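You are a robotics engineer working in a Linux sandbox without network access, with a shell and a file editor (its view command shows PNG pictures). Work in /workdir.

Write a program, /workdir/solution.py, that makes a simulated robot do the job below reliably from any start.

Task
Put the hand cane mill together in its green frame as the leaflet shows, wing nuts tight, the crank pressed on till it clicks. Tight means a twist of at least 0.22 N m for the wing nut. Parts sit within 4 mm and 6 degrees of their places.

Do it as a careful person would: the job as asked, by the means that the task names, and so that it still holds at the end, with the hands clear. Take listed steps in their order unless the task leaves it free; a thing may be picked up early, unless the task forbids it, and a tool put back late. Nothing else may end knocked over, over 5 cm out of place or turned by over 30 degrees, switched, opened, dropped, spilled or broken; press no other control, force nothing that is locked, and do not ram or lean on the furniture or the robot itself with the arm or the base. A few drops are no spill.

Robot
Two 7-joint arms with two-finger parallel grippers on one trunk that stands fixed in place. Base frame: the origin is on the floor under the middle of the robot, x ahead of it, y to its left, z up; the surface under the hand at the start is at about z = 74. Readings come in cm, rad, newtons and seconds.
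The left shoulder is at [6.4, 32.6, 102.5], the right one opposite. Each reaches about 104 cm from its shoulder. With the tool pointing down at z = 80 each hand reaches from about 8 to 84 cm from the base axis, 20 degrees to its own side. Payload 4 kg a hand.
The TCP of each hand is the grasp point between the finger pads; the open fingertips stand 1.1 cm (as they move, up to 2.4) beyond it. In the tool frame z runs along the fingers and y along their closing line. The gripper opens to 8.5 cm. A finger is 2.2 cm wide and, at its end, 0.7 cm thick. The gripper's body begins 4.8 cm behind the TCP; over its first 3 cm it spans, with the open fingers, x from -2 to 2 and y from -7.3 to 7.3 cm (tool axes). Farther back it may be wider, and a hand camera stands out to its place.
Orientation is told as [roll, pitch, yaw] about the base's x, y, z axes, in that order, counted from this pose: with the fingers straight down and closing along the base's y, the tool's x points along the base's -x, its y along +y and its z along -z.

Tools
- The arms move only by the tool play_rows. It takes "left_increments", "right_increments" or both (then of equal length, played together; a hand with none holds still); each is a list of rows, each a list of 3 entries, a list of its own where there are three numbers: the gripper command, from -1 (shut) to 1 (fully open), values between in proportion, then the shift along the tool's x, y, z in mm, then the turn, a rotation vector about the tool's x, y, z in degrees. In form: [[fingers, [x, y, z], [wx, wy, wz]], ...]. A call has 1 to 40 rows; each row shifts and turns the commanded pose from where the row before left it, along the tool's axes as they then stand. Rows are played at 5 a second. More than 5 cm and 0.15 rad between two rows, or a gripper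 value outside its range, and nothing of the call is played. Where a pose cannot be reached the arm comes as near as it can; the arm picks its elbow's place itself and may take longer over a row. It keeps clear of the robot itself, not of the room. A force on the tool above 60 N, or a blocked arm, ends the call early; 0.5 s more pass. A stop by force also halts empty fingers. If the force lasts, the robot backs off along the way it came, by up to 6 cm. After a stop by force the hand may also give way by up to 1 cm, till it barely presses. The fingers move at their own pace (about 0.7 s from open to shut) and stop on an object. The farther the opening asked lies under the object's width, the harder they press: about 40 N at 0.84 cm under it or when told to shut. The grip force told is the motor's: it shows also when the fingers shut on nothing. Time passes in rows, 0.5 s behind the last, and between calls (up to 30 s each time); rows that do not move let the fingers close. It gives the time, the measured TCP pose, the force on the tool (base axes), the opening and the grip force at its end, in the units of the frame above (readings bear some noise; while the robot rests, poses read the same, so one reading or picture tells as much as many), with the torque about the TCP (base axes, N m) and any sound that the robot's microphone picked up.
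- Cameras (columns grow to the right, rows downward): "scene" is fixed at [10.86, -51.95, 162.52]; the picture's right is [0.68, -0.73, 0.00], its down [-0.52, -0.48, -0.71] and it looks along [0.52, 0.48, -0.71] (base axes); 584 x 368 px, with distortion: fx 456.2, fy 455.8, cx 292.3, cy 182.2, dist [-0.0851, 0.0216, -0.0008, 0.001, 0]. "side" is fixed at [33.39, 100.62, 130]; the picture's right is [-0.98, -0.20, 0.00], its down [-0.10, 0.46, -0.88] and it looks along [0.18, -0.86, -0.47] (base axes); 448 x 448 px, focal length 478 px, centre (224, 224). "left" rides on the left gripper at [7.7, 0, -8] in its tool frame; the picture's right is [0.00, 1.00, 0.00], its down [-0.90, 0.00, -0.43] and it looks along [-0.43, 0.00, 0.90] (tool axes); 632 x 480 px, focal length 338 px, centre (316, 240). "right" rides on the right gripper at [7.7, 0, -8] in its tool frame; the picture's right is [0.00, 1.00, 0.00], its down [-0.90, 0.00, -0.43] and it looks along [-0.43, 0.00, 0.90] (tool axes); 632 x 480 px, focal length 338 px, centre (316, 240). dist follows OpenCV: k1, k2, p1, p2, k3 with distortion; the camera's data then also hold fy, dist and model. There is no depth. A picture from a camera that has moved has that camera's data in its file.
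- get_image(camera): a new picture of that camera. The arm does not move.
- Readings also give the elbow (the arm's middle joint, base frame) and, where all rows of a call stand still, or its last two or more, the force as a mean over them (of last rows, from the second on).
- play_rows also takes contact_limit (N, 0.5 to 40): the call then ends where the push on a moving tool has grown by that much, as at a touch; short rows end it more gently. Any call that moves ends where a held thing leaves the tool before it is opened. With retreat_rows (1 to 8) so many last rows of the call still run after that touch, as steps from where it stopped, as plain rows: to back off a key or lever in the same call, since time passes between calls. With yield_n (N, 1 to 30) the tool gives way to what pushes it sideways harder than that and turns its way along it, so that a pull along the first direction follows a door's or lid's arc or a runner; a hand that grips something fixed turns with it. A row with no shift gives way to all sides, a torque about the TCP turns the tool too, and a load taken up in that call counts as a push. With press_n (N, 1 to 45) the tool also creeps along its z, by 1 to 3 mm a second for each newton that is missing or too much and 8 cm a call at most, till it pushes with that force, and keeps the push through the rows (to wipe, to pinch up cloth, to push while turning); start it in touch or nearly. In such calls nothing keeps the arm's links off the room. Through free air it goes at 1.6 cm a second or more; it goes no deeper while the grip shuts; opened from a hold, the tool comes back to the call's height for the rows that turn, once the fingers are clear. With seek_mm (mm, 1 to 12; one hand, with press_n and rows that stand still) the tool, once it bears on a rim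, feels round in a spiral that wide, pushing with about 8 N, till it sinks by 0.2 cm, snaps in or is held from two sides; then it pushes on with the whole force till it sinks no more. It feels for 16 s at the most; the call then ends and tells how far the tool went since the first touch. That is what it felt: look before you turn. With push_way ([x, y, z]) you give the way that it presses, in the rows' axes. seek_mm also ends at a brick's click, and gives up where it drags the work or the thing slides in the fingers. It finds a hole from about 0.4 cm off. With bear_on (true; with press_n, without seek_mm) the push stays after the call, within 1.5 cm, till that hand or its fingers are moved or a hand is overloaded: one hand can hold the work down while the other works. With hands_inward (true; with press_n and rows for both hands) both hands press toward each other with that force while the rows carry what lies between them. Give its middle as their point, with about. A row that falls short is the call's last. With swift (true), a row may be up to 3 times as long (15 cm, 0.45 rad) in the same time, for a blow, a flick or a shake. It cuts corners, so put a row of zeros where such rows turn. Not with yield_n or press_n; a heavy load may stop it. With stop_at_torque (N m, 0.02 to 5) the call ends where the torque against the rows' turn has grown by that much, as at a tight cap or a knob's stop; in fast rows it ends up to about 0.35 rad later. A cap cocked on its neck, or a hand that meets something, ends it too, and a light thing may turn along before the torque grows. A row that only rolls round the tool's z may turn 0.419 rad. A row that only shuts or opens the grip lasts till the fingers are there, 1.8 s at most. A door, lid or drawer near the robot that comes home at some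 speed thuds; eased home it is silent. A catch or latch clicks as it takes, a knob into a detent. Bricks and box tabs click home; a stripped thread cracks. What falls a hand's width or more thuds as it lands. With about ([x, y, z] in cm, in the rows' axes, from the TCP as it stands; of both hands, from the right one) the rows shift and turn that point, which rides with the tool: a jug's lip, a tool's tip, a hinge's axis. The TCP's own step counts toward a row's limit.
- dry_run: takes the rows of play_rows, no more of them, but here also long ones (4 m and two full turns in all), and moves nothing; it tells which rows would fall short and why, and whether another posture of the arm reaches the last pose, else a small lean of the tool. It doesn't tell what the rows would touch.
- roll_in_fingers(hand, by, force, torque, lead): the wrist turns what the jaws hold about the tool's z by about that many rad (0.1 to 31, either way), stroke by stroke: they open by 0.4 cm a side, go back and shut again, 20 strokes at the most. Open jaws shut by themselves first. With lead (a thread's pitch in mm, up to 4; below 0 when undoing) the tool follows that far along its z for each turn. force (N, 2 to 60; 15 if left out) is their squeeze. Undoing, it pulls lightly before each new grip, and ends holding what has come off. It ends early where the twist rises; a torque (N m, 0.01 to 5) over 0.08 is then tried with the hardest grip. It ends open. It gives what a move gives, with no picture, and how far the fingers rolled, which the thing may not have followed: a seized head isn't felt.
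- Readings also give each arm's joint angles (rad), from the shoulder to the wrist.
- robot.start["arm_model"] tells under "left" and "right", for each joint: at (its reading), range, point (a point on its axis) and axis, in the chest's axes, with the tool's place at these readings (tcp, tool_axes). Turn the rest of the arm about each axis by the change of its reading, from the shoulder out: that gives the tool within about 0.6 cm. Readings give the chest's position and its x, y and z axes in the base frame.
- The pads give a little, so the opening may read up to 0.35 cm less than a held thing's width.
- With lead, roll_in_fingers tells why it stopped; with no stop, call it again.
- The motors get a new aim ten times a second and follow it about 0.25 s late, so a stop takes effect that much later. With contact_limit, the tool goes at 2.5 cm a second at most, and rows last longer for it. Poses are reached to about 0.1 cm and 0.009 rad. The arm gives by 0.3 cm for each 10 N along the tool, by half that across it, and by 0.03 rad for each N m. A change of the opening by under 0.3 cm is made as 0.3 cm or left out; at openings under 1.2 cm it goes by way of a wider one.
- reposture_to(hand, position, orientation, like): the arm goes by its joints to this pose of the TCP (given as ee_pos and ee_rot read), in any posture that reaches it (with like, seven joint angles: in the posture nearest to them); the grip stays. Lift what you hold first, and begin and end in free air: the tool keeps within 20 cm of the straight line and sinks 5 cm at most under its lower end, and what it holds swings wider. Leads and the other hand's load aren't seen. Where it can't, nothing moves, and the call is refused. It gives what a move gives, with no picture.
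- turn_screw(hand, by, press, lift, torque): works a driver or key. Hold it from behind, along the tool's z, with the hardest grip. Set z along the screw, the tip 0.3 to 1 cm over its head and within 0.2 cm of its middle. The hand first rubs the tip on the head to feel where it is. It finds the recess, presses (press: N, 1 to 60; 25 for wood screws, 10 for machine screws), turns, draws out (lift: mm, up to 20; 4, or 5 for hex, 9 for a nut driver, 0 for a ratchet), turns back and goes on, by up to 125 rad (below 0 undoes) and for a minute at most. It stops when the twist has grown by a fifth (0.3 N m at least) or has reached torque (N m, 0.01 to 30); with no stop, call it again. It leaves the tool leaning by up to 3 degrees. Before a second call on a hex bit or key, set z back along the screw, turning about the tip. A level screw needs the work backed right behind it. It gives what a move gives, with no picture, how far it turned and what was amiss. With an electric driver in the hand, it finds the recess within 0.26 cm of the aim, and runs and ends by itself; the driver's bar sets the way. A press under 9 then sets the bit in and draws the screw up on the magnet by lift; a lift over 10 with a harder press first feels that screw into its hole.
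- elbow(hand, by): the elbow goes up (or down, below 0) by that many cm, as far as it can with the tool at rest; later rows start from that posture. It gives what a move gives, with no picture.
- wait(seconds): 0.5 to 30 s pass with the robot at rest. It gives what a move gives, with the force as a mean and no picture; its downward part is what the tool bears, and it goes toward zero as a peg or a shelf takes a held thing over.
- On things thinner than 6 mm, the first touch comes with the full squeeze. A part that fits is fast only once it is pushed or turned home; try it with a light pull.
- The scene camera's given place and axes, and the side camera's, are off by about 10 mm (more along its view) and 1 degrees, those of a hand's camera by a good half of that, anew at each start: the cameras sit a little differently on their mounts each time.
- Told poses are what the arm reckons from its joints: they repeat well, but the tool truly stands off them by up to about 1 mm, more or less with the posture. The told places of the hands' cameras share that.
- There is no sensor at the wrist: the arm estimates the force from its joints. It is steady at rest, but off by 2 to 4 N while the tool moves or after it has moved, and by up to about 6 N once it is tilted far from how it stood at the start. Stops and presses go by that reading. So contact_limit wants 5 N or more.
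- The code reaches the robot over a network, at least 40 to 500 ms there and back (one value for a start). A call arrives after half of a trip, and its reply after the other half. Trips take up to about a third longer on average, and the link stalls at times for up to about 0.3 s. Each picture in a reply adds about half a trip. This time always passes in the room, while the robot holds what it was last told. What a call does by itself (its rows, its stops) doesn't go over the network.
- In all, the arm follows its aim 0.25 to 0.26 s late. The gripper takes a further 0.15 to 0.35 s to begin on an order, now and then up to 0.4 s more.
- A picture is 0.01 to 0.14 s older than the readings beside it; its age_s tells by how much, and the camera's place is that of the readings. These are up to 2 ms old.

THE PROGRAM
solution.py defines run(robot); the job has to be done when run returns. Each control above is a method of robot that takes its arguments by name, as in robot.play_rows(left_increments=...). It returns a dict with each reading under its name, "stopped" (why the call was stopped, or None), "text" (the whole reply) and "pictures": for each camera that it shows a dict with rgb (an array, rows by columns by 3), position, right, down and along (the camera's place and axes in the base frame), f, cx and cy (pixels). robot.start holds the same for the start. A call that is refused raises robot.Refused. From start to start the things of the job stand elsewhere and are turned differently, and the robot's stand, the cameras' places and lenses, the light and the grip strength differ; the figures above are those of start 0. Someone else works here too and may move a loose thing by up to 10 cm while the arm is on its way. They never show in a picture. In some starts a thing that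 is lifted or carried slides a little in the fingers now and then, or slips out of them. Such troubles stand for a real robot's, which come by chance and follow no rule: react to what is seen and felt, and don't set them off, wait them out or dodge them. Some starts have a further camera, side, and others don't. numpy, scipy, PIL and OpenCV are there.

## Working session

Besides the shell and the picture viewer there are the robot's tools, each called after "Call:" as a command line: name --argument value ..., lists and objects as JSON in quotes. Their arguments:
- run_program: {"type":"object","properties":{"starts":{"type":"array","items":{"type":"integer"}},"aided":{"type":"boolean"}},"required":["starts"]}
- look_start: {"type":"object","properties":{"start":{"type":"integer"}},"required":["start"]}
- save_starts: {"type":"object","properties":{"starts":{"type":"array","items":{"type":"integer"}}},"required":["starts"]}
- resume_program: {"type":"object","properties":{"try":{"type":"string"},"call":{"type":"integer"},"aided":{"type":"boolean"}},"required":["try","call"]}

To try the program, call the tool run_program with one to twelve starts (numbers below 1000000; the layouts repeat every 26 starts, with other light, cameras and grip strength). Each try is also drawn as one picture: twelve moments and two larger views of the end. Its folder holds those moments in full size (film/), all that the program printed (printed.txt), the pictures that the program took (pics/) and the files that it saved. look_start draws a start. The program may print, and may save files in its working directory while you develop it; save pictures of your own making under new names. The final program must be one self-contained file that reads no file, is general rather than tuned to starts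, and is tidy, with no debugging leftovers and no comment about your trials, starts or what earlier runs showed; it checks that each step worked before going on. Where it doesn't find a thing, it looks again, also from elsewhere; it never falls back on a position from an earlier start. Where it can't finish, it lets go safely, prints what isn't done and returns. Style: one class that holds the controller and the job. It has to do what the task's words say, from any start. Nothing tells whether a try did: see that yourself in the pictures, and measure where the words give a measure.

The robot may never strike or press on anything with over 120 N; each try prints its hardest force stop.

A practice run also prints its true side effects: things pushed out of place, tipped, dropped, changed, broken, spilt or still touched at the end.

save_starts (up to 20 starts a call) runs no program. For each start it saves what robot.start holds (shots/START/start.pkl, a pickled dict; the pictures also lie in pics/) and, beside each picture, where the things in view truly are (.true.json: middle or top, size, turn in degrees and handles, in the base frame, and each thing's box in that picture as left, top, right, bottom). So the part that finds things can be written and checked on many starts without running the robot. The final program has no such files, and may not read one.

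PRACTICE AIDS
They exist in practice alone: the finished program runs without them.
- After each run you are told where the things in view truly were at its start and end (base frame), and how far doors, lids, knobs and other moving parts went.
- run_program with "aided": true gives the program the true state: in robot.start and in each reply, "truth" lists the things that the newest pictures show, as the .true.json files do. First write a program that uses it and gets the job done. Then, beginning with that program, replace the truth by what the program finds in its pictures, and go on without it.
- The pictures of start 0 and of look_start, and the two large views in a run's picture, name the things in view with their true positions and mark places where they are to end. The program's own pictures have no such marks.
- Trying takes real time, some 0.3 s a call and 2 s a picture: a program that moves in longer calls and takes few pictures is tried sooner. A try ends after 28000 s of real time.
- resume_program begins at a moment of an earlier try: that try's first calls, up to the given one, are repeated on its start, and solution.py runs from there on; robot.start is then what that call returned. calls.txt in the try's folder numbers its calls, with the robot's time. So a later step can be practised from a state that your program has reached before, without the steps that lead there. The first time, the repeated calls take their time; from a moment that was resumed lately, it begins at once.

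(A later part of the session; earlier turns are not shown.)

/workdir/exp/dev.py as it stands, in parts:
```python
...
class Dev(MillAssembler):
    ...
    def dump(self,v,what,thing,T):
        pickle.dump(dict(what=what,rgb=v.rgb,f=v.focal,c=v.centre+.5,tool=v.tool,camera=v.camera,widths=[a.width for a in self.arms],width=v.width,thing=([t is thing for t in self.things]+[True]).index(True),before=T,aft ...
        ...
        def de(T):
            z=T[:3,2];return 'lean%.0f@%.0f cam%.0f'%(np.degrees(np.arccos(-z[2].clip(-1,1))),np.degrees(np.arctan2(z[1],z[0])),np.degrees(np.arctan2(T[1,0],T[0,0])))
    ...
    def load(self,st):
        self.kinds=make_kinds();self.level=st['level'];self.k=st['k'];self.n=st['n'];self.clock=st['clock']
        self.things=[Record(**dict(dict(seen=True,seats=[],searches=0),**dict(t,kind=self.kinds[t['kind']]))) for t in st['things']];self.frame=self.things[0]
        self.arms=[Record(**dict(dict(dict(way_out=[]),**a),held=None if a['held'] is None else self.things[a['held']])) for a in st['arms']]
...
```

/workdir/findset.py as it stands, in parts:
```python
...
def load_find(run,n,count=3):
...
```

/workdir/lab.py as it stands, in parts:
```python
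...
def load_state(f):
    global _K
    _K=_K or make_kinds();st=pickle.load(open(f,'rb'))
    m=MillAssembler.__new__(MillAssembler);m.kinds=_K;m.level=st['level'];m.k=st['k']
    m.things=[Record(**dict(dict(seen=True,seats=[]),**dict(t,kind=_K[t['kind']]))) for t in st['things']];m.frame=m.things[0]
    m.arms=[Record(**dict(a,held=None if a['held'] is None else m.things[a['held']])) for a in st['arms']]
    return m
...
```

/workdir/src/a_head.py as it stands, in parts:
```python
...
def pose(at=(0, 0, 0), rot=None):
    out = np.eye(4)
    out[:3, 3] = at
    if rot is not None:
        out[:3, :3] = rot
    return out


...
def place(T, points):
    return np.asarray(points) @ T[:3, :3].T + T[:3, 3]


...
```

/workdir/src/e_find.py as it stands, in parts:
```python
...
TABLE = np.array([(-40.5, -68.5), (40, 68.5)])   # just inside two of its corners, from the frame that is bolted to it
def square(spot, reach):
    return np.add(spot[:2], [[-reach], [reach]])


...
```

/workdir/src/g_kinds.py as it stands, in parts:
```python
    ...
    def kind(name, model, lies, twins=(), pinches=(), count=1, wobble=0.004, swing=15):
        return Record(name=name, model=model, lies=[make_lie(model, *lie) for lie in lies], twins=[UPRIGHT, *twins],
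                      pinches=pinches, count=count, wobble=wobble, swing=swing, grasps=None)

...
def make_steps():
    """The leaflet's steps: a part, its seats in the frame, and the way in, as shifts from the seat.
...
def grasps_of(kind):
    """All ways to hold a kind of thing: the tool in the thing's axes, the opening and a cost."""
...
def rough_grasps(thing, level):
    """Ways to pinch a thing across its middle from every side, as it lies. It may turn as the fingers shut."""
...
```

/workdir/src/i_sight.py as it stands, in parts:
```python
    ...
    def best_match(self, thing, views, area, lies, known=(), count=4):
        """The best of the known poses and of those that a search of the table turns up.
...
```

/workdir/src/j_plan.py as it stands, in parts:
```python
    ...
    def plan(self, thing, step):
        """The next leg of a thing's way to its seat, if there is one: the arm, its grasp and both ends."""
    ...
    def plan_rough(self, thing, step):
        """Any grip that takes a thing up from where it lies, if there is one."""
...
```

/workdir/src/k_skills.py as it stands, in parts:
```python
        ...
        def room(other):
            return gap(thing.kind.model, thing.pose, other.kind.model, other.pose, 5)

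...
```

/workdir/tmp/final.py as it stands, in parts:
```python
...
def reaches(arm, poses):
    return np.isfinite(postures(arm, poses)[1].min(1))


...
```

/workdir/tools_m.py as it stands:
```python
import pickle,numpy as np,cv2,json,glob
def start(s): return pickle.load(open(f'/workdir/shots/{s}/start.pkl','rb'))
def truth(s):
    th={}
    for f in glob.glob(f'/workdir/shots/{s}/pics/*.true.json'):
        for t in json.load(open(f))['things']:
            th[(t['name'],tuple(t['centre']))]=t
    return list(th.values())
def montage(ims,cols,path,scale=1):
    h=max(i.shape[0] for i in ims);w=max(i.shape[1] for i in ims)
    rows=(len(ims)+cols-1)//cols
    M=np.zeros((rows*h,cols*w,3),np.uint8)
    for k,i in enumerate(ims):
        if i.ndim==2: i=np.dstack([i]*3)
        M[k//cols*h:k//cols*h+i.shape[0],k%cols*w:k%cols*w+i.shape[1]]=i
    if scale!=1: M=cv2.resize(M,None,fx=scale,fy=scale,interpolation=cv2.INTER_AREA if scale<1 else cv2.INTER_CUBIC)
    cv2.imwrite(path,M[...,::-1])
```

```bash
cd /workdir; awk '$1>=585 && $1<=640' runs/038_start61/log.txt | grep -v "^[0-9]* t[0-9]* *drift" | cut -c1-190
```

```text
585 t1140   rows 10 {'contact_limit': 7} [91.67, -30.46, 79.84] F [0.7, -1.3, 2.6] T 0.01 w 1.44 
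586 t1140  place feed chute True q0.78 L1327 [ 97.87 -30.34  75.06] d [-0.03 -0.01 -0.01] [ 0.04 -0.28 -0.4 ]
587 t1142   rows 7 {'contact_limit': 7} [93.61, -31.42, 77.37] F [-0.2, -1.3, 2.7] T 0.19 w 1.44 
588 t1144   rows 4 {'contact_limit': 7} [94.02, -31.57, 76.98] F [1.0, -1.6, 1.3] T 0.08 w 1.44 
590 t1148   rows 5 {'contact_limit': 25} [94.0, -31.49, 78.91] F [1.9, -1.8, -1.3] T 0.06 w 0.27 
591 t1148  grip feed chute q0.64 L1235 d [-0.05 -0.05 -0.01] [-0.02 -0.08  0.35] w 0.27
591 t1148 STATE step 12
591 t1148 PLAN feed chute right held w0.2 lean46@-27 cam153 -> lean45@0 cam180 [58.26  0.02 83.97] cpu0.2
593 t1156  route right True [52.39 -2.84 90.82] err [0.27 0.25] cpu0.2 9s [ 0.36  0.66 -0.74  1.99  1.65  0.97  0.96]
594 t1156  grip feed chute q0.62 L1235 d [ 0. -0.  0.] [ 0.   -0.   -0.01] w 0.27
594 t1156  off seat [-2.95 -0.02  4.23] [ 0.3   0.21 -0.27]
595 t1160   rows 8 {'contact_limit': 8} [55.45, -2.77, 88.69] F [-2.9, -0.1, 1.7] T 0.08 w 0.27 
596 t1160  grip feed chute q0.62 L1235 d [-0. -0. -0.] [ 0.   -0.02  0.02] w 0.27
596 t1160  off seat [0.01 0.01 1.81] [-0.2   0.09  0.12]
598 t1162  grip feed chute q0.63 L1235 d [-0. -0.  0.] [ 0.01 -0.01  0.01] w 0.27
598 t1162  off seat [ 0.01 -0.05  1.86] [ 0.1  -0.02  0.06]
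599 t1164   rows 8 {'contact_limit': 8} [55.45, -2.77, 88.53] F [-0.7, -2.0, 0.4] T 0.21 w 0.27 stopped in row 5 (right hand): the force on the tool changed by as much as was asked; the comm
600 t1164  grip feed chute q0.64 L1223 d [-0.02  0.01 -0.  ] [-0.02  0.02  0.11] w 0.27
600 t1164  off seat [0.07 0.   1.7 ] [ 0.18 -0.43 -0.32]
602 t1166  grip feed chute q0.62 L1223 d [-0.  0. -0.] [-0.    0.01  0.01] w 0.27
602 t1166  off seat [ 0.06 -0.02  1.84] [ 0.02  0.02 -0.32]
604 t1167  grip feed chute q0.66 L1223 d [-0. -0. -0.] [-0.    0.01  0.01] w 0.27
604 t1167  off seat [0.05 0.01 1.86] [ 0.03 -0.01 -0.32]
605 t1170   rows 8 {'contact_limit': 8} [55.36, -2.79, 88.42] F [-0.7, -2.0, -0.6] T 0.09 w 0.27 stopped in row 5 (right hand): the force on the tool changed by as much as was asked; the com
606 t1170  grip feed chute q0.66 L1222 d [ 0.02 -0.    0.01] [ 0.11  0.03 -0.02] w 0.27
606 t1170  off seat [-0.    0.03  1.64] [-0.01 -0.12  0.  ]
608 t1172  grip feed chute q0.64 L1223 d [ 0.  0. -0.] [-0.   -0.01  0.  ] w 0.27
608 t1172  off seat [-0.01  0.01  1.81] [ 0.03 -0.11  0.1 ]
610 t1173  grip feed chute q0.65 L1230 d [-0.  0. -0.] [-0.01 -0.    0.  ] w 0.27
610 t1173  off seat [-0.    0.02  1.9 ] [ 0.05 -0.12  0.08]
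611 t1175   rows 8 {'contact_limit': 8} [55.44, -2.78, 88.48] F [-3.1, -2.7, 0.4] T 0.17 w 0.27 stopped in row 4 (right hand): the force on the tool changed by as much as was asked; the comm
612 t1175  grip feed chute q0.67 L1223 d [ 0. -0. -0.] [ 0.08 -0.01  0.01] w 0.27
612 t1175  off seat [-0.01 -0.01  1.64] [-0.12  0.11 -0.03]
614 t1177  grip feed chute q0.66 L1223 d [-0. -0.  0.] [ 0.   -0.01  0.  ] w 0.27
614 t1177  off seat [ 0.02 -0.01  1.74] [-0.05  0.32 -0.1 ]
616 t1179  grip feed chute q0.64 L1223 d [-0.  0. -0.] [-0.01 -0.01  0.02] w 0.27
616 t1179  off seat [ 0.03 -0.01  1.9 ] [-0.03  0.33 -0.13]
617 t1181   rows 8 {'contact_limit': 8} [55.35, -2.77, 88.37] F [-1.7, -1.1, -0.5] T 0.19 w 0.27 stopped in row 6 (right hand): the force on the tool changed by as much as was asked; the com
618 t1181  grip feed chute q0.69 L1222 d [-0.01 -0.   -0.  ] [ 0.1   0.01 -0.04] w 0.27
618 t1181  off seat [-0.06 -0.01  1.54] [-0.48 -0.7   0.2 ]
619 t1183 TROUBLE the feed chute doesn't go in ['File "solution.py", line 1722, in fit', 'ile "solution.py", line 1858, in advance', 'ile "solution.py", line 1675, in advance', 'File "soluti
620 t1184   wait None
621 t1187   rows 9 {'contact_limit': 20} [52.41, -2.85, 90.69] F [1.8, -1.3, -1.1] T 0.16 w 0.27 
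622 t1187  grip feed chute q0.66 L1229 d [0.01 0.   0.  ] [ 0.    0.01 -0.03] w 0.27
622 t1187 STATE step 12
622 t1187 PLAN feed chute right held w0.2 lean45@-0 cam-180 -> lean45@0 cam180 [58.26  0.02 83.97] cpu0.5
624 t1189  route right True [52.38 -2.85 90.81] err [0.21 0.47] cpu0.0 2s [ 0.37  0.64 -0.72  2.    1.66  0.94  0.95]
625 t1189  grip feed chute q0.67 L1229 d [0. 0. 0.] [-0.01  0.01 -0.02] w 0.27
625 t1189  off seat [-2.99 -0.09  4.09] [0.42 0.22 0.17]
626 t1192   rows 8 {'contact_limit': 8} [55.42, -2.75, 88.74] F [-1.6, -1.5, -0.8] T 0.22 w 0.27 
627 t1192  grip feed chute q0.66 L1229 d [-0.  0. -0.] [-0.01 -0.   -0.  ] w 0.27
627 t1192  off seat [0.02 0.04 1.88] [ 0.11 -0.15 -0.03]
628 t1195   rows 8 {'contact_limit': 8} [55.31, -2.8, 87.01] F [-3.6, -3.8, 5.3] T 0.05 w 0.27 
629 t1195  grip feed chute q0.67 L1175 d [ 0.  0. -0.] [-0.01  0.   -0.01] w 0.27
629 t1195  off seat [-0.11 -0.02  0.16] [ 0.01 -0.21 -0.25]
632 t1199 SITS feed chute True q0.72 L1230 [0.01 0.03 0.1 ] [ 0.13 -0.19 -0.  ]
632 t1199 STATE step 13
632 t1199 PLAN crank right  w2.4 lean15@60 cam-120 -> lean21@47 cam-86 [64.   -7.9  87.11] cpu1.2
635 t1215  route right True [ 54.56 -27.59  85.64] err [0.17 0.46] cpu0.1 16s [-0.38  0.64 -0.51  1.78  0.12  0.65 -2.21]
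636 t1215  place crank True q0.84 L1006 [ 57.59 -30.82  75.18] d [ 0.01 -0.04 -0.01] [-0.04  0.02  0.1 ]
637 t1219   rows 10 {'contact_limit': 7} [55.24, -26.46, 80.82] F [0.2, -1.4, 0.0] T 0.14 w 3.59 
638 t1219  place crank True q0.83 L1275 [ 57.56 -30.88  75.16] d [ 0.01 -0.06 -0.02] [-0.04  0.03 -0.03]
639 t1222   rows 7 {'contact_limit': 7} [55.72, -25.79, 77.6] F [-0.1, -0.3, -0.7] T 0.11 w 3.59 
640 t1223   rows 4 {'contact_limit': 7} [55.72, -25.67, 76.93] F [0.3, -1.7, -1.6] T 0.1 w 3.59 
```

```bash
cd /workdir; awk '$1>=408 && $1<=450' runs/038_start70/log.txt | grep -v "drift" | cut -c1-200; echo ======; awk '$1>=366 && $1<=392' runs/038_start74/log.txt | grep -v "drift" | cut -c1-200
```

```text
409 t832  route left True [ 56.   52.  102.1] err [0.13 0.3 ] cpu0.0 6s [-0.26  0.37  0.15  1.51 -0.07  1.    0.07]
411 t836  route right True [ 80.34 -22.59  85.34] err [0.05 0.2 ] cpu0.0 4s [ 0.08  1.   -0.2   0.93  0.29  0.88 -0.31]
412 t836  place wing nut True q0.67 L314 [ 84.14 -22.41  74.74] d [-0.05  0.04  0.08] [-0.54  1.26  0.19]
413 t840   rows 10 {'contact_limit': 7} [82.03, -22.49, 80.59] F [-0.1, -0.4, 0.6] T 0.09 w 3.43 
414 t840  place wing nut True q0.73 L387 [ 84.13 -22.41  74.74] d [ 0.02 -0.   -0.  ] [ 0.03 -0.54  0.07]
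415 t844   rows 7 {'contact_limit': 7} [83.21, -22.47, 77.49] F [-0.8, 0.7, -0.1] T 0.1 w 3.43 
416 t845   rows 4 {'contact_limit': 7} [83.52, -22.49, 77.0] F [0.5, 1.2, -1.1] T 0.11 w 3.43 
417 t848   rows 11 {'contact_limit': 5} [83.42, -22.51, 76.53] F [0.1, -0.4, 1.2] T 0.19 w 3.43 stopped in row 7 (right hand): the force on the tool changed by as much as was asked; the commanded pose
419 t851   rows 1 {} [83.42, -22.47, 76.59] F [1.2, 0.1, 0.8] T 0.16 w 2.09 stopped in row 1 (right hand): the held thing left the tool; the commanded pose is now the measured one
421 t854   rows 4 {'contact_limit': 25} [83.37, -22.47, 78.62] F [1.1, -0.5, -3.0] T 0.11 w 2.05 
421 t854 ASIDE
423 t858  route right True [ 56.   -33.    81.78] err [0.06 0.38] cpu0.1 4s [-0.24  0.75 -0.38  1.62  0.34  0.84  0.24]
424 t861   rows 12 {'contact_limit': 6} [56.01, -32.92, 76.86] F [0.7, 0.2, 0.5] T 0.08 w 2.05 stopped in row 12 (right hand): the force on the tool changed by as much as was asked; the commanded pose
426 t865 STATE step 11
426 t865 FIND wing nut
428 t868  route right True [ 52.61 -32.84  93.42] err [0.01 0.44] cpu0.0 3s [-0.21  0.27 -0.26  2.07  0.22  0.38 -0.2 ]
431 t872  route right True [ 49.77 -37.35  92.09] err [0.06 0.19] cpu0.0 5s [-0.17  0.24 -0.02  2.16 -0.18  0.32 -0.91]
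434 t880  route right True [ 49.75 -28.35  92.09] err [0.04 0.17] cpu0.0 7s [-0.27  0.28 -0.5   2.15  0.62  0.36  0.5 ]
435 t880  find wing nut 3 q0.68 [ 55.93 -32.92  74.66] [ 0.19  0.96 -0.19] []
435 t880 PLAN wing nut right  w3.4 lean1@-48 cam127 -> lean66@-72 cam-56 [ 55.84 -32.72  74.59] cpu0.5
437 t887  route right True [ 55.54 -32.42  85.59] err [0.2  0.42] cpu0.0 7s [-0.45  0.79 -0.8   1.6   0.65  1.03  1.66]
438 t887  place wing nut True q0.68 L278 [ 55.97 -32.84  74.66] d [-0.1   0.03  0.05] [ 0.25  1.16 -0.23]
439 t890   rows 10 {'contact_limit': 7} [55.58, -32.49, 80.67] F [-0.4, 0.2, 0.5] T 0.24 w 4.64 
440 t890  place wing nut True q0.66 L384 [ 55.93 -32.87  74.66] d [ 0.07 -0.02 -0.  ] [-0.23 -1.1   0.28]
441 t894   rows 8 {'contact_limit': 7} [55.56, -32.4, 77.19] F [-0.1, -0.2, 0.9] T 0.25 w 4.64 
442 t896   rows 4 {'contact_limit': 7} [55.63, -32.52, 76.62] F [0.3, -0.7, 1.0] T 0.19 w 4.64 
443 t898   rows 11 {'contact_limit': 5} [55.72, -32.51, 76.16] F [0.1, -0.4, 1.2] T 0.16 w 4.64 stopped in row 9 (right hand): the force on the tool changed by as much as was asked; the commanded pose
447 t904   rows 4 {'contact_limit': 25} [55.57, -32.55, 78.2] F [-0.2, -0.5, -2.5] T 0.01 w 3.37 
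448 t904  grip wing nut q0.68 L488 d [ 0.1  -0.01  0.1 ] [ 0.04  0.05 -0.05] w 3.37
448 t904 STATE step 11
448 t904 PLAN wing nut right held w3.4 lean1@-42 cam126 -> lean66@-72 cam-56 [ 55.84 -32.72  74.59] cpu0.6
======
366 t609  place wing nut True q0.62 L360 [ 72.78 -44.39  74.6 ] d [ 0.05  0.02 -0.02] [-0.05 -5.17 22.38]
367 t611   rows 8 {'contact_limit': 7} [72.57, -43.89, 77.08] F [1.0, 0.8, -1.3] T 0.1 w 4.64 
368 t612   rows 3 {'contact_limit': 7} [72.67, -43.86, 76.65] F [0.5, -0.1, -2.7] T -0.2 w 4.64 
369 t615   rows 12 {'contact_limit': 5} [72.73, -43.94, 76.16] F [-0.8, 1.4, -2.2] T -0.09 w 4.64 stopped in row 9 (right hand): the force on the tool changed by as much as was asked; the commanded po
373 t620   rows 5 {'contact_limit': 25} [72.63, -43.9, 78.22] F [-0.2, -0.1, -1.3] T -0.1 w 3.36 
374 t620  grip wing nut q0.51 L480 d [0.03 0.03 0.03] [-0.03  0.01  0.01] w 3.36
374 t620 STATE step 10
374 t620 PLAN wing nut right held w3.4 lean1@-88 cam106 -> lean66@19 cam25 [43.72 11.84 74.44] cpu0.6
376 t627  route right True [42.96 11.76 78.37] err [0.11 0.21] cpu0.1 7s [ 1.5   1.09  0.28  2.07 -0.96 -0.94 -0.12]
377 t627  grip wing nut q0.12 L440 d [ 0.  0. -0.] [0. 0. 0.] w 3.16
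377 t627 TROUBLE the wing nut isn't seen in the fingers ['ile "solution.py", line 1677, in advance', 'le "solution.py", line 1496, in put_down', ' "solution.py", line 1827, in check_grip', ' "solution
378 t629   wait None
379 t629  grip wing nut q0.14 L440 d [ 0.  0. -0.] [0. 0. 0.] w 3.16
379 t629 ASIDE
381 t634  route right True [ 53.   -33.    81.63] err [0.22 0.58] cpu0.0 5s [-0.87  1.09 -1.13  1.66  0.62  0.95  1.24]
382 t637   rows 12 {'contact_limit': 6} [53.08, -32.9, 76.84] F [2.5, 1.8, -0.9] T 0.16 w 3.16 stopped in row 12 (right hand): the force on the tool changed by as much as was asked; the commanded pose
384 t640 STATE step 10
384 t640 FIND wing nut
386 t644  route right True [ 49.75 -32.61  93.71] err [0.12 0.21] cpu0.0 4s [-0.42  0.24 -0.51  2.13  0.37  0.39 -0.36]
389 t647  route right True [ 46.94 -37.13  92.38] err [0.09 0.4 ] cpu0.0 3s [-0.41  0.19 -0.28  2.23 -0.05  0.3  -1.03]
392 t653  route right True [ 46.86 -28.13  92.38] err [0.03 0.19] cpu0.0 6s [-0.49  0.26 -0.77  2.22  0.76  0.4   0.34]
```

```bash
cd /workdir; awk '$1>=76 && $1<=96' runs/038_start65/log.txt | grep -v "drift" | cut -c1-200; echo =====;  awk '$1>=426 && $1<=446' runs/038_start67/log.txt | grep -v "drift" | cut -c1-200
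```

```text
77 t196   rows 4 {'contact_limit': 25} [84.93, 30.47, 79.71] F [-1.6, -2.5, -0.8] T 0.1 w 0.2 
78 t196  grip pulp strainer q0.88 L1880 d [ 0.04 -0.03  0.03] [-0.1   0.27  0.07] w 0.2
78 t196 STATE step 1
78 t196 PLAN pulp strainer left held w0.1 lean15@4 cam5 -> lean15@-90 cam-90 [62.82  0.07 77.13] cpu0.2
80 t204  route left True [47.84  0.55 90.98] err [0.26 0.24] cpu0.2 8s [-0.04  0.82 -1.06  1.56  0.64  0.99  0.46]
81 t204  grip pulp strainer q0.68 L1784 d [-0.19 -0.   -0.03] [-0.05  4.49  1.  ] w 0.2
81 t204  off seat [-9.02 -0.25  9.81] [-4.3  -0.14 -0.99]
82 t210   rows 16 {'contact_limit': 8} [49.39, 0.29, 83.14] F [-0.2, -0.5, 1.7] T 0.03 w 0.2 
83 t213   rows 16 {'contact_limit': 8} [54.73, 0.27, 83.03] F [0.6, 1.6, 0.8] T 0.14 w 0.2 stopped in row 13 (left hand): the force on the tool changed by as much as was asked; the commanded pose now 
83 t213 TROUBLE the pulp strainer touched something on its way in ['File "solution.py", line 1722, in fit', 'ile "solution.py", line 1858, in advance', 'ile "solution.py", line 1675, in advance', 'Fil
84 t215   wait None
85 t221   rows 27 {'contact_limit': 20} [47.91, 0.28, 90.86] F [1.4, -0.1, -1.9] T -0.06 w 0.2 
86 t221  grip pulp strainer q0.81 L2000 d [-0.15  0.01  0.78] [-0.18 -4.47 -0.73] w 0.2
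86 t221 STATE step 1
86 t221 PLAN pulp strainer left held w0.1 lean10@-89 cam-89 -> lean14@-88 cam-90 [62.82  0.07 77.13] cpu0.1
88 t224  route left True [47.84  0.4  91.77] err [0.04 0.19] cpu0.0 3s [-0.04  0.8  -1.06  1.56  0.62  1.    0.47]
89 t224  grip pulp strainer q0.77 L2004 d [0.   0.   0.01] [-0.06  0.02 -0.01] w 0.2
89 t224  off seat [-9.14 -0.03 10.06] [0.15 0.08 0.  ]
90 t229   rows 17 {'contact_limit': 8} [49.37, 0.33, 83.87] F [-1.5, 0.4, -0.1] T 0.1 w 0.2 
91 t233   rows 16 {'contact_limit': 8} [57.08, 0.52, 83.08] F [-0.8, -0.5, 0.7] T -0.04 w 0.2 
92 t233  grip pulp strainer q0.76 L1995 d [0.01 0.   0.01] [-0.08  0.02 -0.04] w 0.2
92 t233  off seat [0.19 0.06 1.33] [-0.38  0.15 -0.01]
94 t235  grip pulp strainer q0.76 L1744 d [0. 0. 0.] [-0.04 -0.   -0.03] w 0.2
94 t235  off seat [-0.03 -0.01  1.42] [ 0.24 -0.12 -0.03]
95 t238   rows 6 {'contact_limit': 8} [56.92, 0.43, 81.73] F [0.2, 0.6, 2.8] T 0.11 w 0.2 
96 t238  grip pulp strainer q0.81 L1707 d [ 0.08 -0.01 -0.1 ] [-0.05 -0.91 -0.42] w 0.2
96 t238  off seat [ 0.03 -0.04  0.14] [ 0.48 -0.04  0.33]
=====
427 t783  route right True [ 43.87 -30.69  85.59] err [0.04 0.26] cpu0.0 8s [-0.65  0.7  -1.07  2.    0.8   0.93  2.19]
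428 t783  place wing nut True q0.69 L279 [ 44.39 -30.77  74.66] d [0.04 0.   0.06] [-0.13 -0.64  0.11]
429 t786   rows 10 {'contact_limit': 7} [43.94, -30.65, 80.64] F [-0.3, 0.3, 0.7] T 0.21 w 4.59 
430 t786  place wing nut True q0.61 L360 [ 44.34 -30.75  74.66] d [-0.03  0.02  0.06] [ 0.44  0.86 -0.16]
431 t789   rows 8 {'contact_limit': 7} [43.85, -30.62, 77.21] F [-1.6, -0.1, 0.9] T 0.06 w 4.59 
432 t791   rows 4 {'contact_limit': 7} [43.9, -30.78, 76.61] F [0.9, -0.9, 1.6] T 0.29 w 4.59 
433 t793   rows 11 {'contact_limit': 5} [43.83, -30.63, 76.19] F [-0.1, 1.2, 1.0] T 0.1 w 4.59 stopped in row 8 (right hand): the force on the tool changed by as much as was asked; the commanded pose 
435 t796   rows 1 {} [43.89, -30.71, 76.36] F [1.8, 0.3, 1.6] T 0.15 w 3.33 stopped in row 1 (right hand): the held thing left the tool; the commanded pose is now the measured one
437 t800   rows 4 {'contact_limit': 25} [43.92, -30.77, 78.34] F [1.3, -0.6, 0.4] T 0.05 w 3.33 
438 t800  grip wing nut q0.35 L430 d [0. 0. 0.] [-0.    0.01  0.01] w 3.33
438 t800 STATE step 11
438 t800 PLAN wing nut right held w3.4 lean2@-5 cam174 -> lean66@-102 cam-86 [ 44.   -29.68  74.51] cpu0.7
441 t814  route right True [ 44.32 -29.04  78.43] err [0.08 0.09] cpu0.1 14s [ 0.93  1.25  0.55  1.47  0.27  1.36 -2.33]
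442 t814  grip wing nut q0.32 L430 d [-0.  0.  0.] [-0.  0.  0.] w 3.33
443 t816   rows 3 {'contact_limit': 7} [44.29, -28.98, 76.85] F [1.3, -1.2, -0.1] T 0.0 w 3.33 
444 t817   rows 4 {'contact_limit': 5} [44.31, -29.05, 76.56] F [0.3, -1.5, 1.8] T 0.09 w 3.33 
446 t820 STATE step 11
446 t820 PLAN wing nut right  w0.3 lean0@0 cam0 -> lean0@-102 cam-0 [62.13 -0.65 92.03] cpu0.6
```

```bash
cd /workdir; cat findset.py; cat lab.py | head -40; cat src/e_find.py; ls tmp/*.py | tr '\n' ' '
```

```text
from lab import *
import json,re,os
def cases():
    out=[]
    for run in sorted(glob.glob('runs/0[23]*_start*')):
        if not os.path.exists(run+'/log.txt'): continue
        L=open(run+'/log.txt').read().split('\n')
        for i,l in enumerate(L):
            g=re.match(r'(\d+) t\d+  find (.*?) (\d) q([\d.]+) \[(.*?)\]',l)
            if g and os.path.exists(run+'/v%04d_find.pkl'%int(g[1])):
                nxt=next((x for x in L[i+1:] if re.search(r'  find | place |TROUBLE',x)),'')
                out.append((run,int(g[1]),g[2],int(g[3]),float(g[4]),' True ' in nxt))
    return out
def load_find(run,n,count=3):
    m,v,th,d=load_dump(run+'/v%04d_find.pkl'%n);m.level=d['level'];mount=inv(v.tool)@v.camera
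    fs=sorted([f for f in glob.glob(run+'/pics/*.json') if 'true' not in f and ('left' in f or 'right' in f)],key=lambda f:int(f.split('/')[-1].split('_')[0]))
    ps=[json.load(open(f)) for f in fs];c=[k for k,p in enumerate(ps) if unlike(campose(p)@inv(MOUNT),v.tool)<.02]
    k=min(c,key=lambda k:np.abs(cv2.imread(fs[k][:-4]+'png')[...,::-1].astype(int)-v.rgb).mean())
    views=[]
    for j in range(k-count+1,k+1):
        p=ps[j];T=campose(p)@inv(MOUNT)
        views.append(make_view(cv2.imread(fs[j][:-4]+'png')[...,::-1].copy(),p['f'],(p['cx'],p['cy']),tool=T,camera=T@mount,fingers=v.fingers))
    th.seats=[m.frame.pose@s@tw for st in make_steps() if st.name==th.kind.name for s in st.seats for tw in th.kind.twins];th.source=None
    return m,views,th,d
import pickle,sys,glob,time
exec(compile(''.join(open(f).read() for f in sorted(glob.glob('/workdir/src/[a-y]_*.py'))),'src','exec'))
from tools_m import montage
np.set_printoptions(precision=3,suppress=True,linewidth=170)
def overlay(view,model,T,blockers=(),k=1,im=None,col=None):
    s=sight_of(view,model,T,blockers,3)
    if im is None: im=cv2.resize(view.rgb,None,fx=k,fy=k,interpolation=cv2.INTER_CUBIC)
    m=misses(s,place(T,s.points),0.9)[1]
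    for p,w in zip(s.start,m): cv2.circle(im,tuple(np.round((p+.5)*k-.5).astype(int)),1 if k>1 else 0,col or ((0,255,255) if w>.4 else (255,0,0)),-1)
    return im
def campose(p): return pose(p['position'],Rotation.from_matrix(np.array([p['right'],p['down'],p['along']]).T).as_matrix())
_K=None
def load_dump(f):
    global _K
    _K=_K or make_kinds();d=pickle.load(open(f,'rb'))
    m=MillAssembler.__new__(MillAssembler);m.kinds=_K;m.level=74.
    m.things=[Record(kind=_K[n],pose=T) for n,T in d['things']];m.frame=m.things[0]
    w=d.get('width',min(d['widths']))
    v=make_view(d['rgb'],d['f'],d['c'],tool=d['tool'],camera=d['camera'],fingers=hand_model(round(max(w,0),1)).fingers)
    return m,v,m.things[d['thing']],d
def load_state(f):
    global _K
    _K=_K or make_kinds();st=pickle.load(open(f,'rb'))
    m=MillAssembler.__new__(MillAssembler);m.kinds=_K;m.level=st['level'];m.k=st['k']
    m.things=[Record(**dict(dict(seen=True,seats=[]),**dict(t,kind=_K[t['kind']]))) for t in st['things']];m.frame=m.things[0]
    m.arms=[Record(**dict(a,held=None if a['held'] is None else m.things[a['held']])) for a in st['arms']]
    return m
def de(T):
    z=T[:3,2];return 'lean%.0f@%.0f cam%.0f'%(np.degrees(np.arccos(-z[2].clip(-1,1))),np.degrees(np.arctan2(z[1],z[0])),np.degrees(np.arctan2(T[1,0],T[0,0])))


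# ---------------------------------------------------------------- searching the table

BINS, SAMPLES = 8, 56
TABLE = np.array([(-40.5, -68.5), (40, 68.5)])   # just inside two of its corners, from the frame that is bolted to it


def square(spot, reach):
    return np.add(spot[:2], [[-reach], [reach]])


def silhouette(view, model, T):
    """Which pixels a model at the pose T in the camera covers."""
    mask = np.zeros(view.size[::-1], np.uint8)
    for solid in model.solids:
        points = place(T, solid)
        if points[:, 2].max() > 1:
            cv2.fillConvexPoly(mask, cv2.convexHull(pixels_of(view, points).round().astype(np.int32)), 1)
    return mask


def grown(image, radius):
    return cv2.dilate(image, cv2.getStructuringElement(cv2.MORPH_ELLIPSE, (2 * radius + 1, 2 * radius + 1)))


def responses(view, covered, radius):
    """For each direction and pixel, how surely an edge lies near; nothing where the picture is covered."""
    strength = np.linalg.norm(view.edges, axis=2)
    maps = np.zeros((BINS, view.size[1] + 2, view.size[0] + 2), np.float32)
    for k, angle in enumerate(np.arange(BINS) * 2 * np.pi / BINS):
        along = view.edges @ np.float32([np.cos(angle), np.sin(angle)])
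        sure = (along - view.floor).clip(0) / (np.abs(along) + 2 * view.floor) * (along > 0.8 * strength) * ~covered
        near = cv2.GaussianBlur(grown(sure, radius - 1), (0, 0), 0.5 * radius)
        maps[k, 1:-1, 1:-1] = (near - 0.6 * cv2.blur(near, (8 * radius, 8 * radius)) - 0.12) * ~covered
    return maps


def sphere(count):
    """Directions spread evenly all round."""
    z, angle = 1 - (2 * np.arange(count) + 1) / count, np.arange(count) * np.pi * (3 - 5 ** 0.5)
    return np.c_[np.sqrt(1 - z * z) * np.cos(angle), np.sqrt(1 - z * z) * np.sin(angle), z]


def outlines(model, ways):
    """Edge points and their directions, as a model shows them when it is seen from each of the ways."""
    sides = sphere(500)
    nearest = (ways @ sides.T).argmax(1)
    for k in set(nearest) - set(model.outlines):
        seen = visible(model, model.middle + 35 * sides[k])
        run = np.cumsum(np.linalg.norm(np.cross(model.steps[seen], sides[k]), axis=1))
        picks = seen[np.searchsorted(run, (np.arange(SAMPLES) + 0.5) / SAMPLES * run[-1])]
        model.outlines[k] = np.float32([model.points[picks], model.steps[picks]])
    return np.array([model.outlines[k] for k in nearest])


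def match_outlines(view, maps, model, spots, poses):
    """How well the outlines match at each spot (they lie close together) and each pose, counted from the spot."""
    back = inv(view.camera).astype(np.float32)
    middle = spots.mean(0)
    ways = np.einsum("kji,kj->ki", poses[:, :3, :3], view.camera[:3, 3] - middle - poses[:, :3, 3]) - model.middle
    turned = back[:3, :3] @ poses[:, :3].astype(np.float32)
    points, steps = np.moveaxis(outlines(model, ways) @ turned[:, None, :, :3].swapaxes(2, 3), 1, 0)
    points = points + turned[:, None, :, 3]
    here = points + place(back, middle)
    du, dv = np.moveaxis(pixels_of(view, here + steps) - pixels_of(view, here), -1, 0)
    bins = np.round(np.arctan2(-du, dv) * BINS / np.pi).astype(np.int32) % BINS
    x, y, z = (points[..., k] + place(back, spots.astype(np.float32))[:, k, None, None] for k in range(3))
    scale = np.float32(view.focal) / z.clip(0.5)
    u, v = ((w * scale + np.float32(centre + 1.5)).clip(0, size + 1).astype(np.int32)
            for w, centre, size in zip((x, y), view.centre, view.size))
    return maps.ravel().take((bins * maps.shape[1] + v) * maps.shape[2] + u).mean(2)


def search_step(model):
    return float(np.clip(model.radius / 7, 0.4, 1.2))


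def search(views, covers, model, lies, area, level):
    """Poses of a model in any of the lies, between two corners of the table; the likeliest come first."""
    step, middle = search_step(model), np.r_[area.mean(0), level]
    maps, busy = [], []
    for view, covered in zip(views, covers):
        scale = view.focal / max(min(np.linalg.norm(view.camera[:3, 3] - middle), 38), 15)
        maps.append(responses(view, covered, max(round(0.55 * step * scale), 2)))
        busy.append(grown(np.uint8(maps[-1].max(0)[1:-1, 1:-1] > 0.2), round(0.5 * model.radius * scale)) > 0)
    found = []
    for lie in lies:
        yaws = np.linspace(0, lie.period, int(np.radians(lie.period) * model.radius / step) + 1, endpoint=False)
        poses = np.array([turn(Z, yaw) @ lie.pose for yaw in yaws])
        for x, y in itertools.product(*(np.arange(a, b, 8 * step) for a, b in area.T)):
            spots = box(x + step * np.arange(8), y + step * np.arange(8), (level,))
            votes, seeing = np.zeros(len(spots)), []
            for k, view in enumerate(views):
                points = place(inv(view.camera), spots + place(lie.pose, model.middle)[2] * Z)
                u, v = pixels_of(view, points).astype(int).clip(0, view.size - 1).T
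                seen = in_picture(view, points) & ~covers[k][v, u]
                votes += seen * np.where(busy[k][v, u], 1, -2)
                seeing += [k] * int(seen.any())
            spots = spots[votes > 0]
            if len(spots):
                scores = sum(match_outlines(views[k], maps[k], model, spots, poses) for k in seeing)
                for _ in range(3):
                    i, j = np.unravel_index(scores.argmax(), scores.shape)
                    found.append((scores[i, j] / len(seeing) ** 0.6, moved(poses[j], spots[i])))
                    alike = np.abs((yaws - yaws[j] + lie.period / 2) % lie.period - lie.period / 2) < 25
                    scores[np.ix_(np.linalg.norm(spots - spots[i], axis=1) < 4.5 * step, alike)] = -9
    return [T for _, T in sorted(found, key=lambda entry: -entry[0])]
tmp/c1.py tmp/cal.py tmp/cal2.py tmp/d1.py tmp/det.py tmp/e.py tmp/e1.py tmp/e2.py tmp/e3.py tmp/e4.py tmp/e5.py tmp/e6.py tmp/e7.py tmp/e8.py tmp/f1.py tmp/f2.py tmp/f3.py tmp/f5.py tmp/f6.py tmp/f7.py tmp/f8.py tmp/f9.py tmp/final.py tmp/g1.py tmp/g2.py tmp/g3.py tmp/h1.py tmp/lay.py tmp/lies.py tmp/loose.py tmp/n1.py tmp/p1.py tmp/p2.py tmp/p3.py tmp/p4.py tmp/p5.py tmp/reg.py tmp/s1.py tmp/s2.py tmp/s3.py tmp/slide.py tmp/slips.py tmp/state.py tmp/t.py tmp/t3.py tmp/t4.py tmp/t5.py tmp/t6.py tmp/t7.py tmp/t8.py tmp/top.py tmp/tq.py 
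```

```bash
cd /workdir; export OMP_NUM_THREADS=1; grep -n " find gear" runs/038_start65/log.txt | cut -c1-90 | tail -9; cat > tmp/w1.py <<'E'
from findset import *
import lab
TABLE[1,0]=43.5
run='runs/038_start65'
for n in (308,317,326):
    m,views,th,d=load_find(run,n)
    for spot in ((83,-40),(84,-25)):
        t=time.time();r=m.best_match(th,views,square(np.r_[spot,74],26),th.kind.lies,[],6)
        print(n,spot,'q%.2f'%r.support,place(r.pose,th.kind.model.middle),r.pose[2,:3],place(r.pose,th.kind.model.corners)[:,0].max()-m.frame.pose[0,3],'%.0fs'%(time.time()-t))
        if n==308 and r.support>.4: pickle.dump(r.pose,open('tmp/g65.pkl','wb'))
E
python -c "exec(open('tmp/w1.py').read())"
```

```text
382:382 t946  find gear guard 3 q0.00 [ 83.61 -40.52  79.58] [0. 0. 1.] []
388:393 t994  find gear guard 3 q0.00 [ 83.61 -40.52  79.58] [0. 0. 1.] []
393:402 t1030  find gear guard 3 q0.00 [ 83.61 -40.52  79.58] [0. 0. 1.] []
398:411 t1062  find gear guard 3 q0.00 [ 83.61 -40.52  79.58] [0. 0. 1.] []
403:420 t1103  find gear guard 3 q0.00 [ 83.61 -40.52  79.58] [0. 0. 1.] []
408:429 t1142  find gear guard 3 q0.00 [ 83.61 -40.52  79.58] [0. 0. 1.] []
413:438 t1170  find gear guard 3 q0.00 [ 83.61 -40.52  79.58] [0. 0. 1.] []
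418:447 t1199  find gear guard 3 q0.00 [ 83.61 -40.52  79.58] [0. 0. 1.] []
424:458 t1234  find gear guard 3 q0.36 [100.31 -29.39  77.17] [ 1. -0. -0.] []
308 (83, -40) q0.90 [103.404 -30.058  76.124] [ 0.006  1.    -0.003] 43.00041961487112 5s
308 (84, -25) q0.90 [103.405 -30.057  76.124] [ 0.006  1.    -0.003] 43.00181064118064 4s
317 (83, -40) q0.85 [103.368 -30.092  76.179] [ 0.002  1.    -0.002] 42.952092389712476 3s
317 (84, -25) q0.85 [103.37  -30.09   76.177] [ 0.002  1.    -0.002] 42.95304441520774 3s
326 (83, -40) q0.90 [103.417 -30.041  76.122] [ 0.005  1.    -0.002] 43.01417315817899 4s
326 (84, -25) q0.90 [103.417 -30.041  76.122] [ 0.005  1.    -0.002] 43.014255930263104 5s
```

View /workdir/runs/038_start65/film/11_1264s.png

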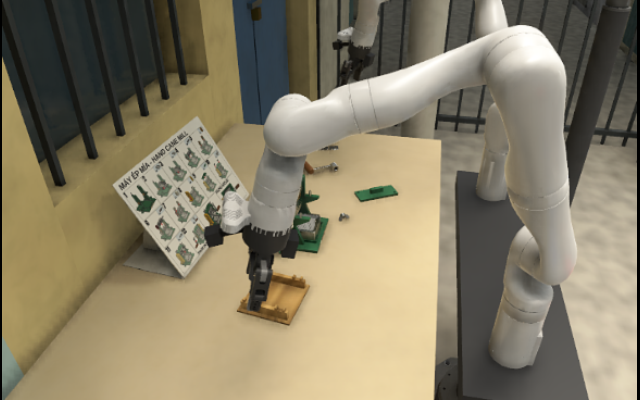

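```bash
cd /workdir; export OMP_NUM_THREADS=1; sed -n '/def guard_model/,/^def /p' src/c_shapes.py; sed -n '/def hand_model/,/^def /p' src/c_shapes.py; cat > tmp/w2.py <<'E'
from findset import *
m=load_state('runs/038_start65/s0298.pkl');m.setbacks=[]
th=[t for t in m.things if t.kind.name=='gear guard'][0];th.pose=pickle.load(open('tmp/g65.pkl','rb'));th.source=None
print(th.pose)
step=make_steps()[8]
leg=m.plan(th,step);print(leg and (leg.arm.name,leg.grasp.width,de(th.pose@leg.grasp.tool)))
leg=m.plan_rough(th,step);print(leg and (leg.arm.name,leg.grasp.width,de(th.pose@leg.grasp.tool)))
for g in grasps_of(th.kind)+rough_grasps(th,m.level):
    T=th.pose@g.tool
    if T[2,2]<-0.2 and reaches(m.arms[1],[T])[0]: print(g.width,de(T),T[:3,3],m.room(T,g.width+1.2,apart_from=th))
E
python -c "exec(open('tmp/w2.py').read())" | head -40
```

```text
def guard_model():
    return make_model([box((-3.09, 3.09), (-0.27, 0.03), (0, 11.04)), box((-2.81, 2.81), (-2.1, -0.27), (10.76, 11.04)),
                       box((-3.09, 3.09), (0.03, 2.17), (0, 0.43)), box((-0.21, 0.21), (0.03, 1.97), (7.2, 11.0))]
                      + both(0, box((2.81, 3.09), (-2.1, -0.27), (0, 11.04))),
                      both(0, circle(2, 0.43, (1.9, 1.19), 0.43, 16)))


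def bridge_model():
def hand_model(width):
    """The hand at an opening, in the tool's axes: as a whole, and its fingers alone."""
    def link(half, *joints):
        return np.vstack([rod(0, at, (-half, 0.6), (half, 0.6), sides=8) for at in joints])

    y, tip = width / 2, fingertip(width)
    swing = np.arctan2(tip + 3.3, y - 0.57) - 0.99
    knuckle, heel = (3.06 + 3.17 * np.cos(swing), -8.35 + 3.17 * np.sin(swing)), (y + 2.55, tip - 5.1)
    fingers = both(1, box((-1.1, 1.1), (y, y + 0.72), (tip - 3.75, tip)),
                   np.r_[box((-0.8, 0.8), (y + 0.7, y + 1.3), (tip - 0.6,)), link(1.3, (y + 0.8, tip - 4.45), heel)],
                   link(1.95, (y + 0.8, tip - 4.45), (1.32, -7.75)), link(1.2, heel, knuckle, (3.06, -8.35)))
    body = [np.r_[box((-2, 2), (-2, 2), (-4.8,)), box((-2, 2), (-3.8, 3.8), (-7.8,))],
            np.r_[box((-2, 2), (-3.8, 3.8), (-7.8,)), rod(2, (0, 0), (-10, 3.9), (-14, 3.9), sides=12)],
            box((6.3, 9.7), (-1.4, 1.4), (-11.5, -7.8)), prism(1, (-1, 1), [(3, -11.5), (3, -13), (8, -12), (7, -10)]),
            box((3, 8), (-4.6, 4.6), (-16.5, -13.8)), box((-5.6, -3), (-1.7, 1.7), (-11.8, -7.9)),
            rod(2, (0, 0), (-14, 4.6), (-22, 4.6), (-27, 6.5), (-36, 6.5), sides=8)]
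    return Record(whole=make_model(fingers + body, step=0.5), fingers=make_model(fingers, step=0.5))


def pads_model():
[[  0.995  -0.006  -0.095 103.928]
 [ -0.095  -0.002  -0.995 -24.562]
 [  0.006   1.     -0.003  76.102]
 [  0.      0.      0.      1.   ]]
None
None
```

```bash
cd /workdir; cp -r src old/src_038; cat src/b_model.py | sed -n 1,102p; cat dev.sh; cat exp/main.py; cat ed.py
```

```text
# ---------------------------------------------------------------- solids and their edges

def box(xs, ys, zs):
    return np.array(list(itertools.product(xs, ys, zs)), float)


def prism(axis, ends, outline):
    """A convex outline, given in the other two axes, drawn out along an axis (0, 1 or 2)."""
    return np.vstack([np.insert(np.array(outline, float), axis, end, axis=1) for end in ends])


def circle(axis, level, at, radius, sides=24):
    angles = (np.arange(sides) + 0.5) * 2 * np.pi / sides
    return prism(axis, [level], np.array(at) + radius * np.c_[np.cos(angles), np.sin(angles)])


def rod(axis, at, *stations, sides=24):
    """A round solid from its (level, radius) stations."""
    return np.vstack([circle(axis, level, at, radius, sides) for level, radius in stations])


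def both(axis, *solids):
    """The solids and their mirror images."""
    return [solid * np.where(np.arange(3) == axis, sign, 1) for solid in solids for sign in (1, -1)]


def make_model(solids, outlines=(), step=0.25):
    """A union of convex solids, with points along its edges and along outlines drawn on it."""
    planes, edges = [], []
    for solid in solids:
        hull = ConvexHull(solid)
        faces = hull.equations
        planes.append(faces[np.unique(faces.round(4) + 0.0, axis=0, return_index=True)[1]])
        for face, k in np.argwhere(hull.neighbors > np.arange(len(faces))[:, None]):
            normals = faces[[face, hull.neighbors[face, k]], :3]
            if normals[0] @ normals[1] < 0.9999:
                edges.append(np.r_[solid[np.delete(hull.simplices[face], k)], normals])
    for outline in outlines:
        edges += [np.r_[[a, b], np.zeros((2, 3))] for a, b in zip(outline, np.roll(outline, 1, axis=0))]
    corners, edges = np.vstack(solids), np.array(edges)
    model = Record(solids=solids, corners=corners, low=corners.min(0), high=corners.max(0), outlines={},
                   planes=np.vstack(planes).astype(np.float32), starts=np.cumsum([0] + [len(p) for p in planes[:-1]]))
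    model.middle = (model.low + model.high) / 2
    model.radius = np.linalg.norm(corners - model.middle, axis=1).max()

    spans = edges[:, 1] - edges[:, 0]
    counts = np.ceil(np.linalg.norm(spans, axis=1) / step).astype(int)
    edge = np.repeat(np.arange(len(edges)), counts)
    steps, sides = (spans / counts[:, None])[edge], edges[edge, 2:]
    points = edges[edge, 0] + steps * np.concatenate([np.arange(n) + 0.5 for n in counts])[:, None]
    across = np.cross(unit(steps), sides[:, 0])
    filled = np.mean([distance(model, points + 0.02 * (np.cos(a) * sides[:, 0] + np.sin(a) * across)) < 1e-4
                      for a in (np.arange(24) + 0.5) * np.pi / 12], axis=0)
    smooth = (sides[:, 0] * sides[:, 1]).sum(1) > 0.85
    keep = ~sides.any((1, 2)) | np.where(smooth, filled < 0.6, (filled < 0.41) | (np.abs(filled - 0.77) < 0.12))
    model.points, model.steps, model.sides, model.smooth = points[keep], steps[keep], sides[keep], smooth[keep]
    probes = np.r_[corners, points[filled < 0.7]]
    model.probes = probes[np.unique(np.round(probes / 0.3), axis=0, return_index=True)[1]]
    return model


def distance(model, points):
    """How far the points lie outside the model, at least; below zero inside."""
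    heights = model.planes[:, :3] @ points.astype(np.float32).T + model.planes[:, 3:]
    ends = np.r_[model.starts[1:], len(heights)]
    return np.min([heights[a:b].max(0) for a, b in zip(model.starts, ends)], axis=0)


def gap(a, A, b, B, enough=2.0):
    """The room between two models at the poses A and B, up to what is enough."""
    between_them = inv(B) @ A
    if np.linalg.norm(place(between_them, a.middle) - b.middle) > a.radius + b.radius + enough:
        return enough
    for one, other, T in ((a, b, between_them), (b, a, inv(between_them))):
        points = place(T, one.probes)
        points = points[((points > other.low - enough) & (points < other.high + enough)).all(1)]
        if len(points):
            enough = min(enough, float(distance(other, points).min()))
    return enough


def hides(model, points, eye, grow=-0.02):
    """Which points the model hides from the eye."""
    hidden = np.zeros(len(points), bool)
    near = np.linalg.norm(np.cross(unit(points - eye), model.middle - eye), axis=1) < model.radius + max(grow, 0)
    if near.any():
        at_point = points[near].astype(np.float32) @ model.planes[:, :3].T + (model.planes[:, 3] - np.float32(grow))
        drop = at_point - (model.planes[:, :3] @ eye + model.planes[:, 3] - grow).astype(np.float32)
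        crossing = at_point / np.where(np.abs(drop) < 1e-6, np.float32(1e-6), drop)
        enter = np.maximum.reduceat(np.where(drop > -1e-6, crossing, 0), model.starts, axis=1)
        leave = np.minimum.reduceat(np.where(drop > -1e-6, 1, crossing), model.starts, axis=1)
        hidden[near] = (np.maximum(enter, 0) < np.minimum(leave, 1)).any(1)
    return hidden


def visible(model, eye):
    """The edge points in sight of the eye, which is given in the model's axes."""
    facing = np.einsum("nij,nj->ni", model.sides, eye - model.points)
    seen = np.flatnonzero(np.where(model.smooth, facing[:, 0] * facing[:, 1] < 0, facing.max(1) >= 0))
    return seen[~hides(model, model.points[seen], eye)]
#!/bin/bash
# dev.sh STOP [state.pkl] [main file]
cd /workdir
python - "$@" <<'P'
import sys,zlib,base64
st=repr(base64.b64encode(zlib.compress(open(sys.argv[2],'rb').read())).decode()) if len(sys.argv)>2 and sys.argv[2]!='-' else 'None'
open('tmp/state.py','w').write('DROP=%s\nSTOP=%s\nSTATE=%s\n'%(__import__('os').environ.get('DROP',0),sys.argv[1],st))
P
./build.sh exp/dev.py tmp/state.py ${3:-exp/main.py}
def run(robot):
    m=start_dev(robot)
    try:
        if not STATE: m.survey()
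        else: m.call('wait',seconds=0.5)
        for step in make_steps()[m.k:STOP]: m.fit(step)
        m.k=STOP;m.save();print('DONE')
    except Exception as e:
        m.log(traceback.format_exc());print(repr(e)[:200])
    m.stand_clear()
    if robot.start.get('truth'): m.log(m.call('get_image',camera='scene').get('truth'))
    print('k',m.k,'n',m.n)
def sub(f,a,b):
    f='/workdir/src/'+f+'.py' if '/' not in f else f
    s=open(f).read();assert s.count(a)==1,(f,a,s.count(a));open(f,'w').write(s.replace(a,b))
def method(f,name,new):
    """replace a method/function by name"""
    import re
    f='/workdir/src/'+f+'.py' if '/' not in f else f
    s=open(f).read();m=re.search(r'^( *)def '+name+r'\(',s,re.M);assert m,name
    ind=m.group(1);rest=s[m.end():];e=re.search(r'\n+(?= {0,%d}[^ \n])'%len(ind),rest)
    end=m.end()+(e.start() if e else len(rest.rstrip('\n')))
    open(f,'w').write(s[:m.start()]+new.strip('\n')+s[end:])
```

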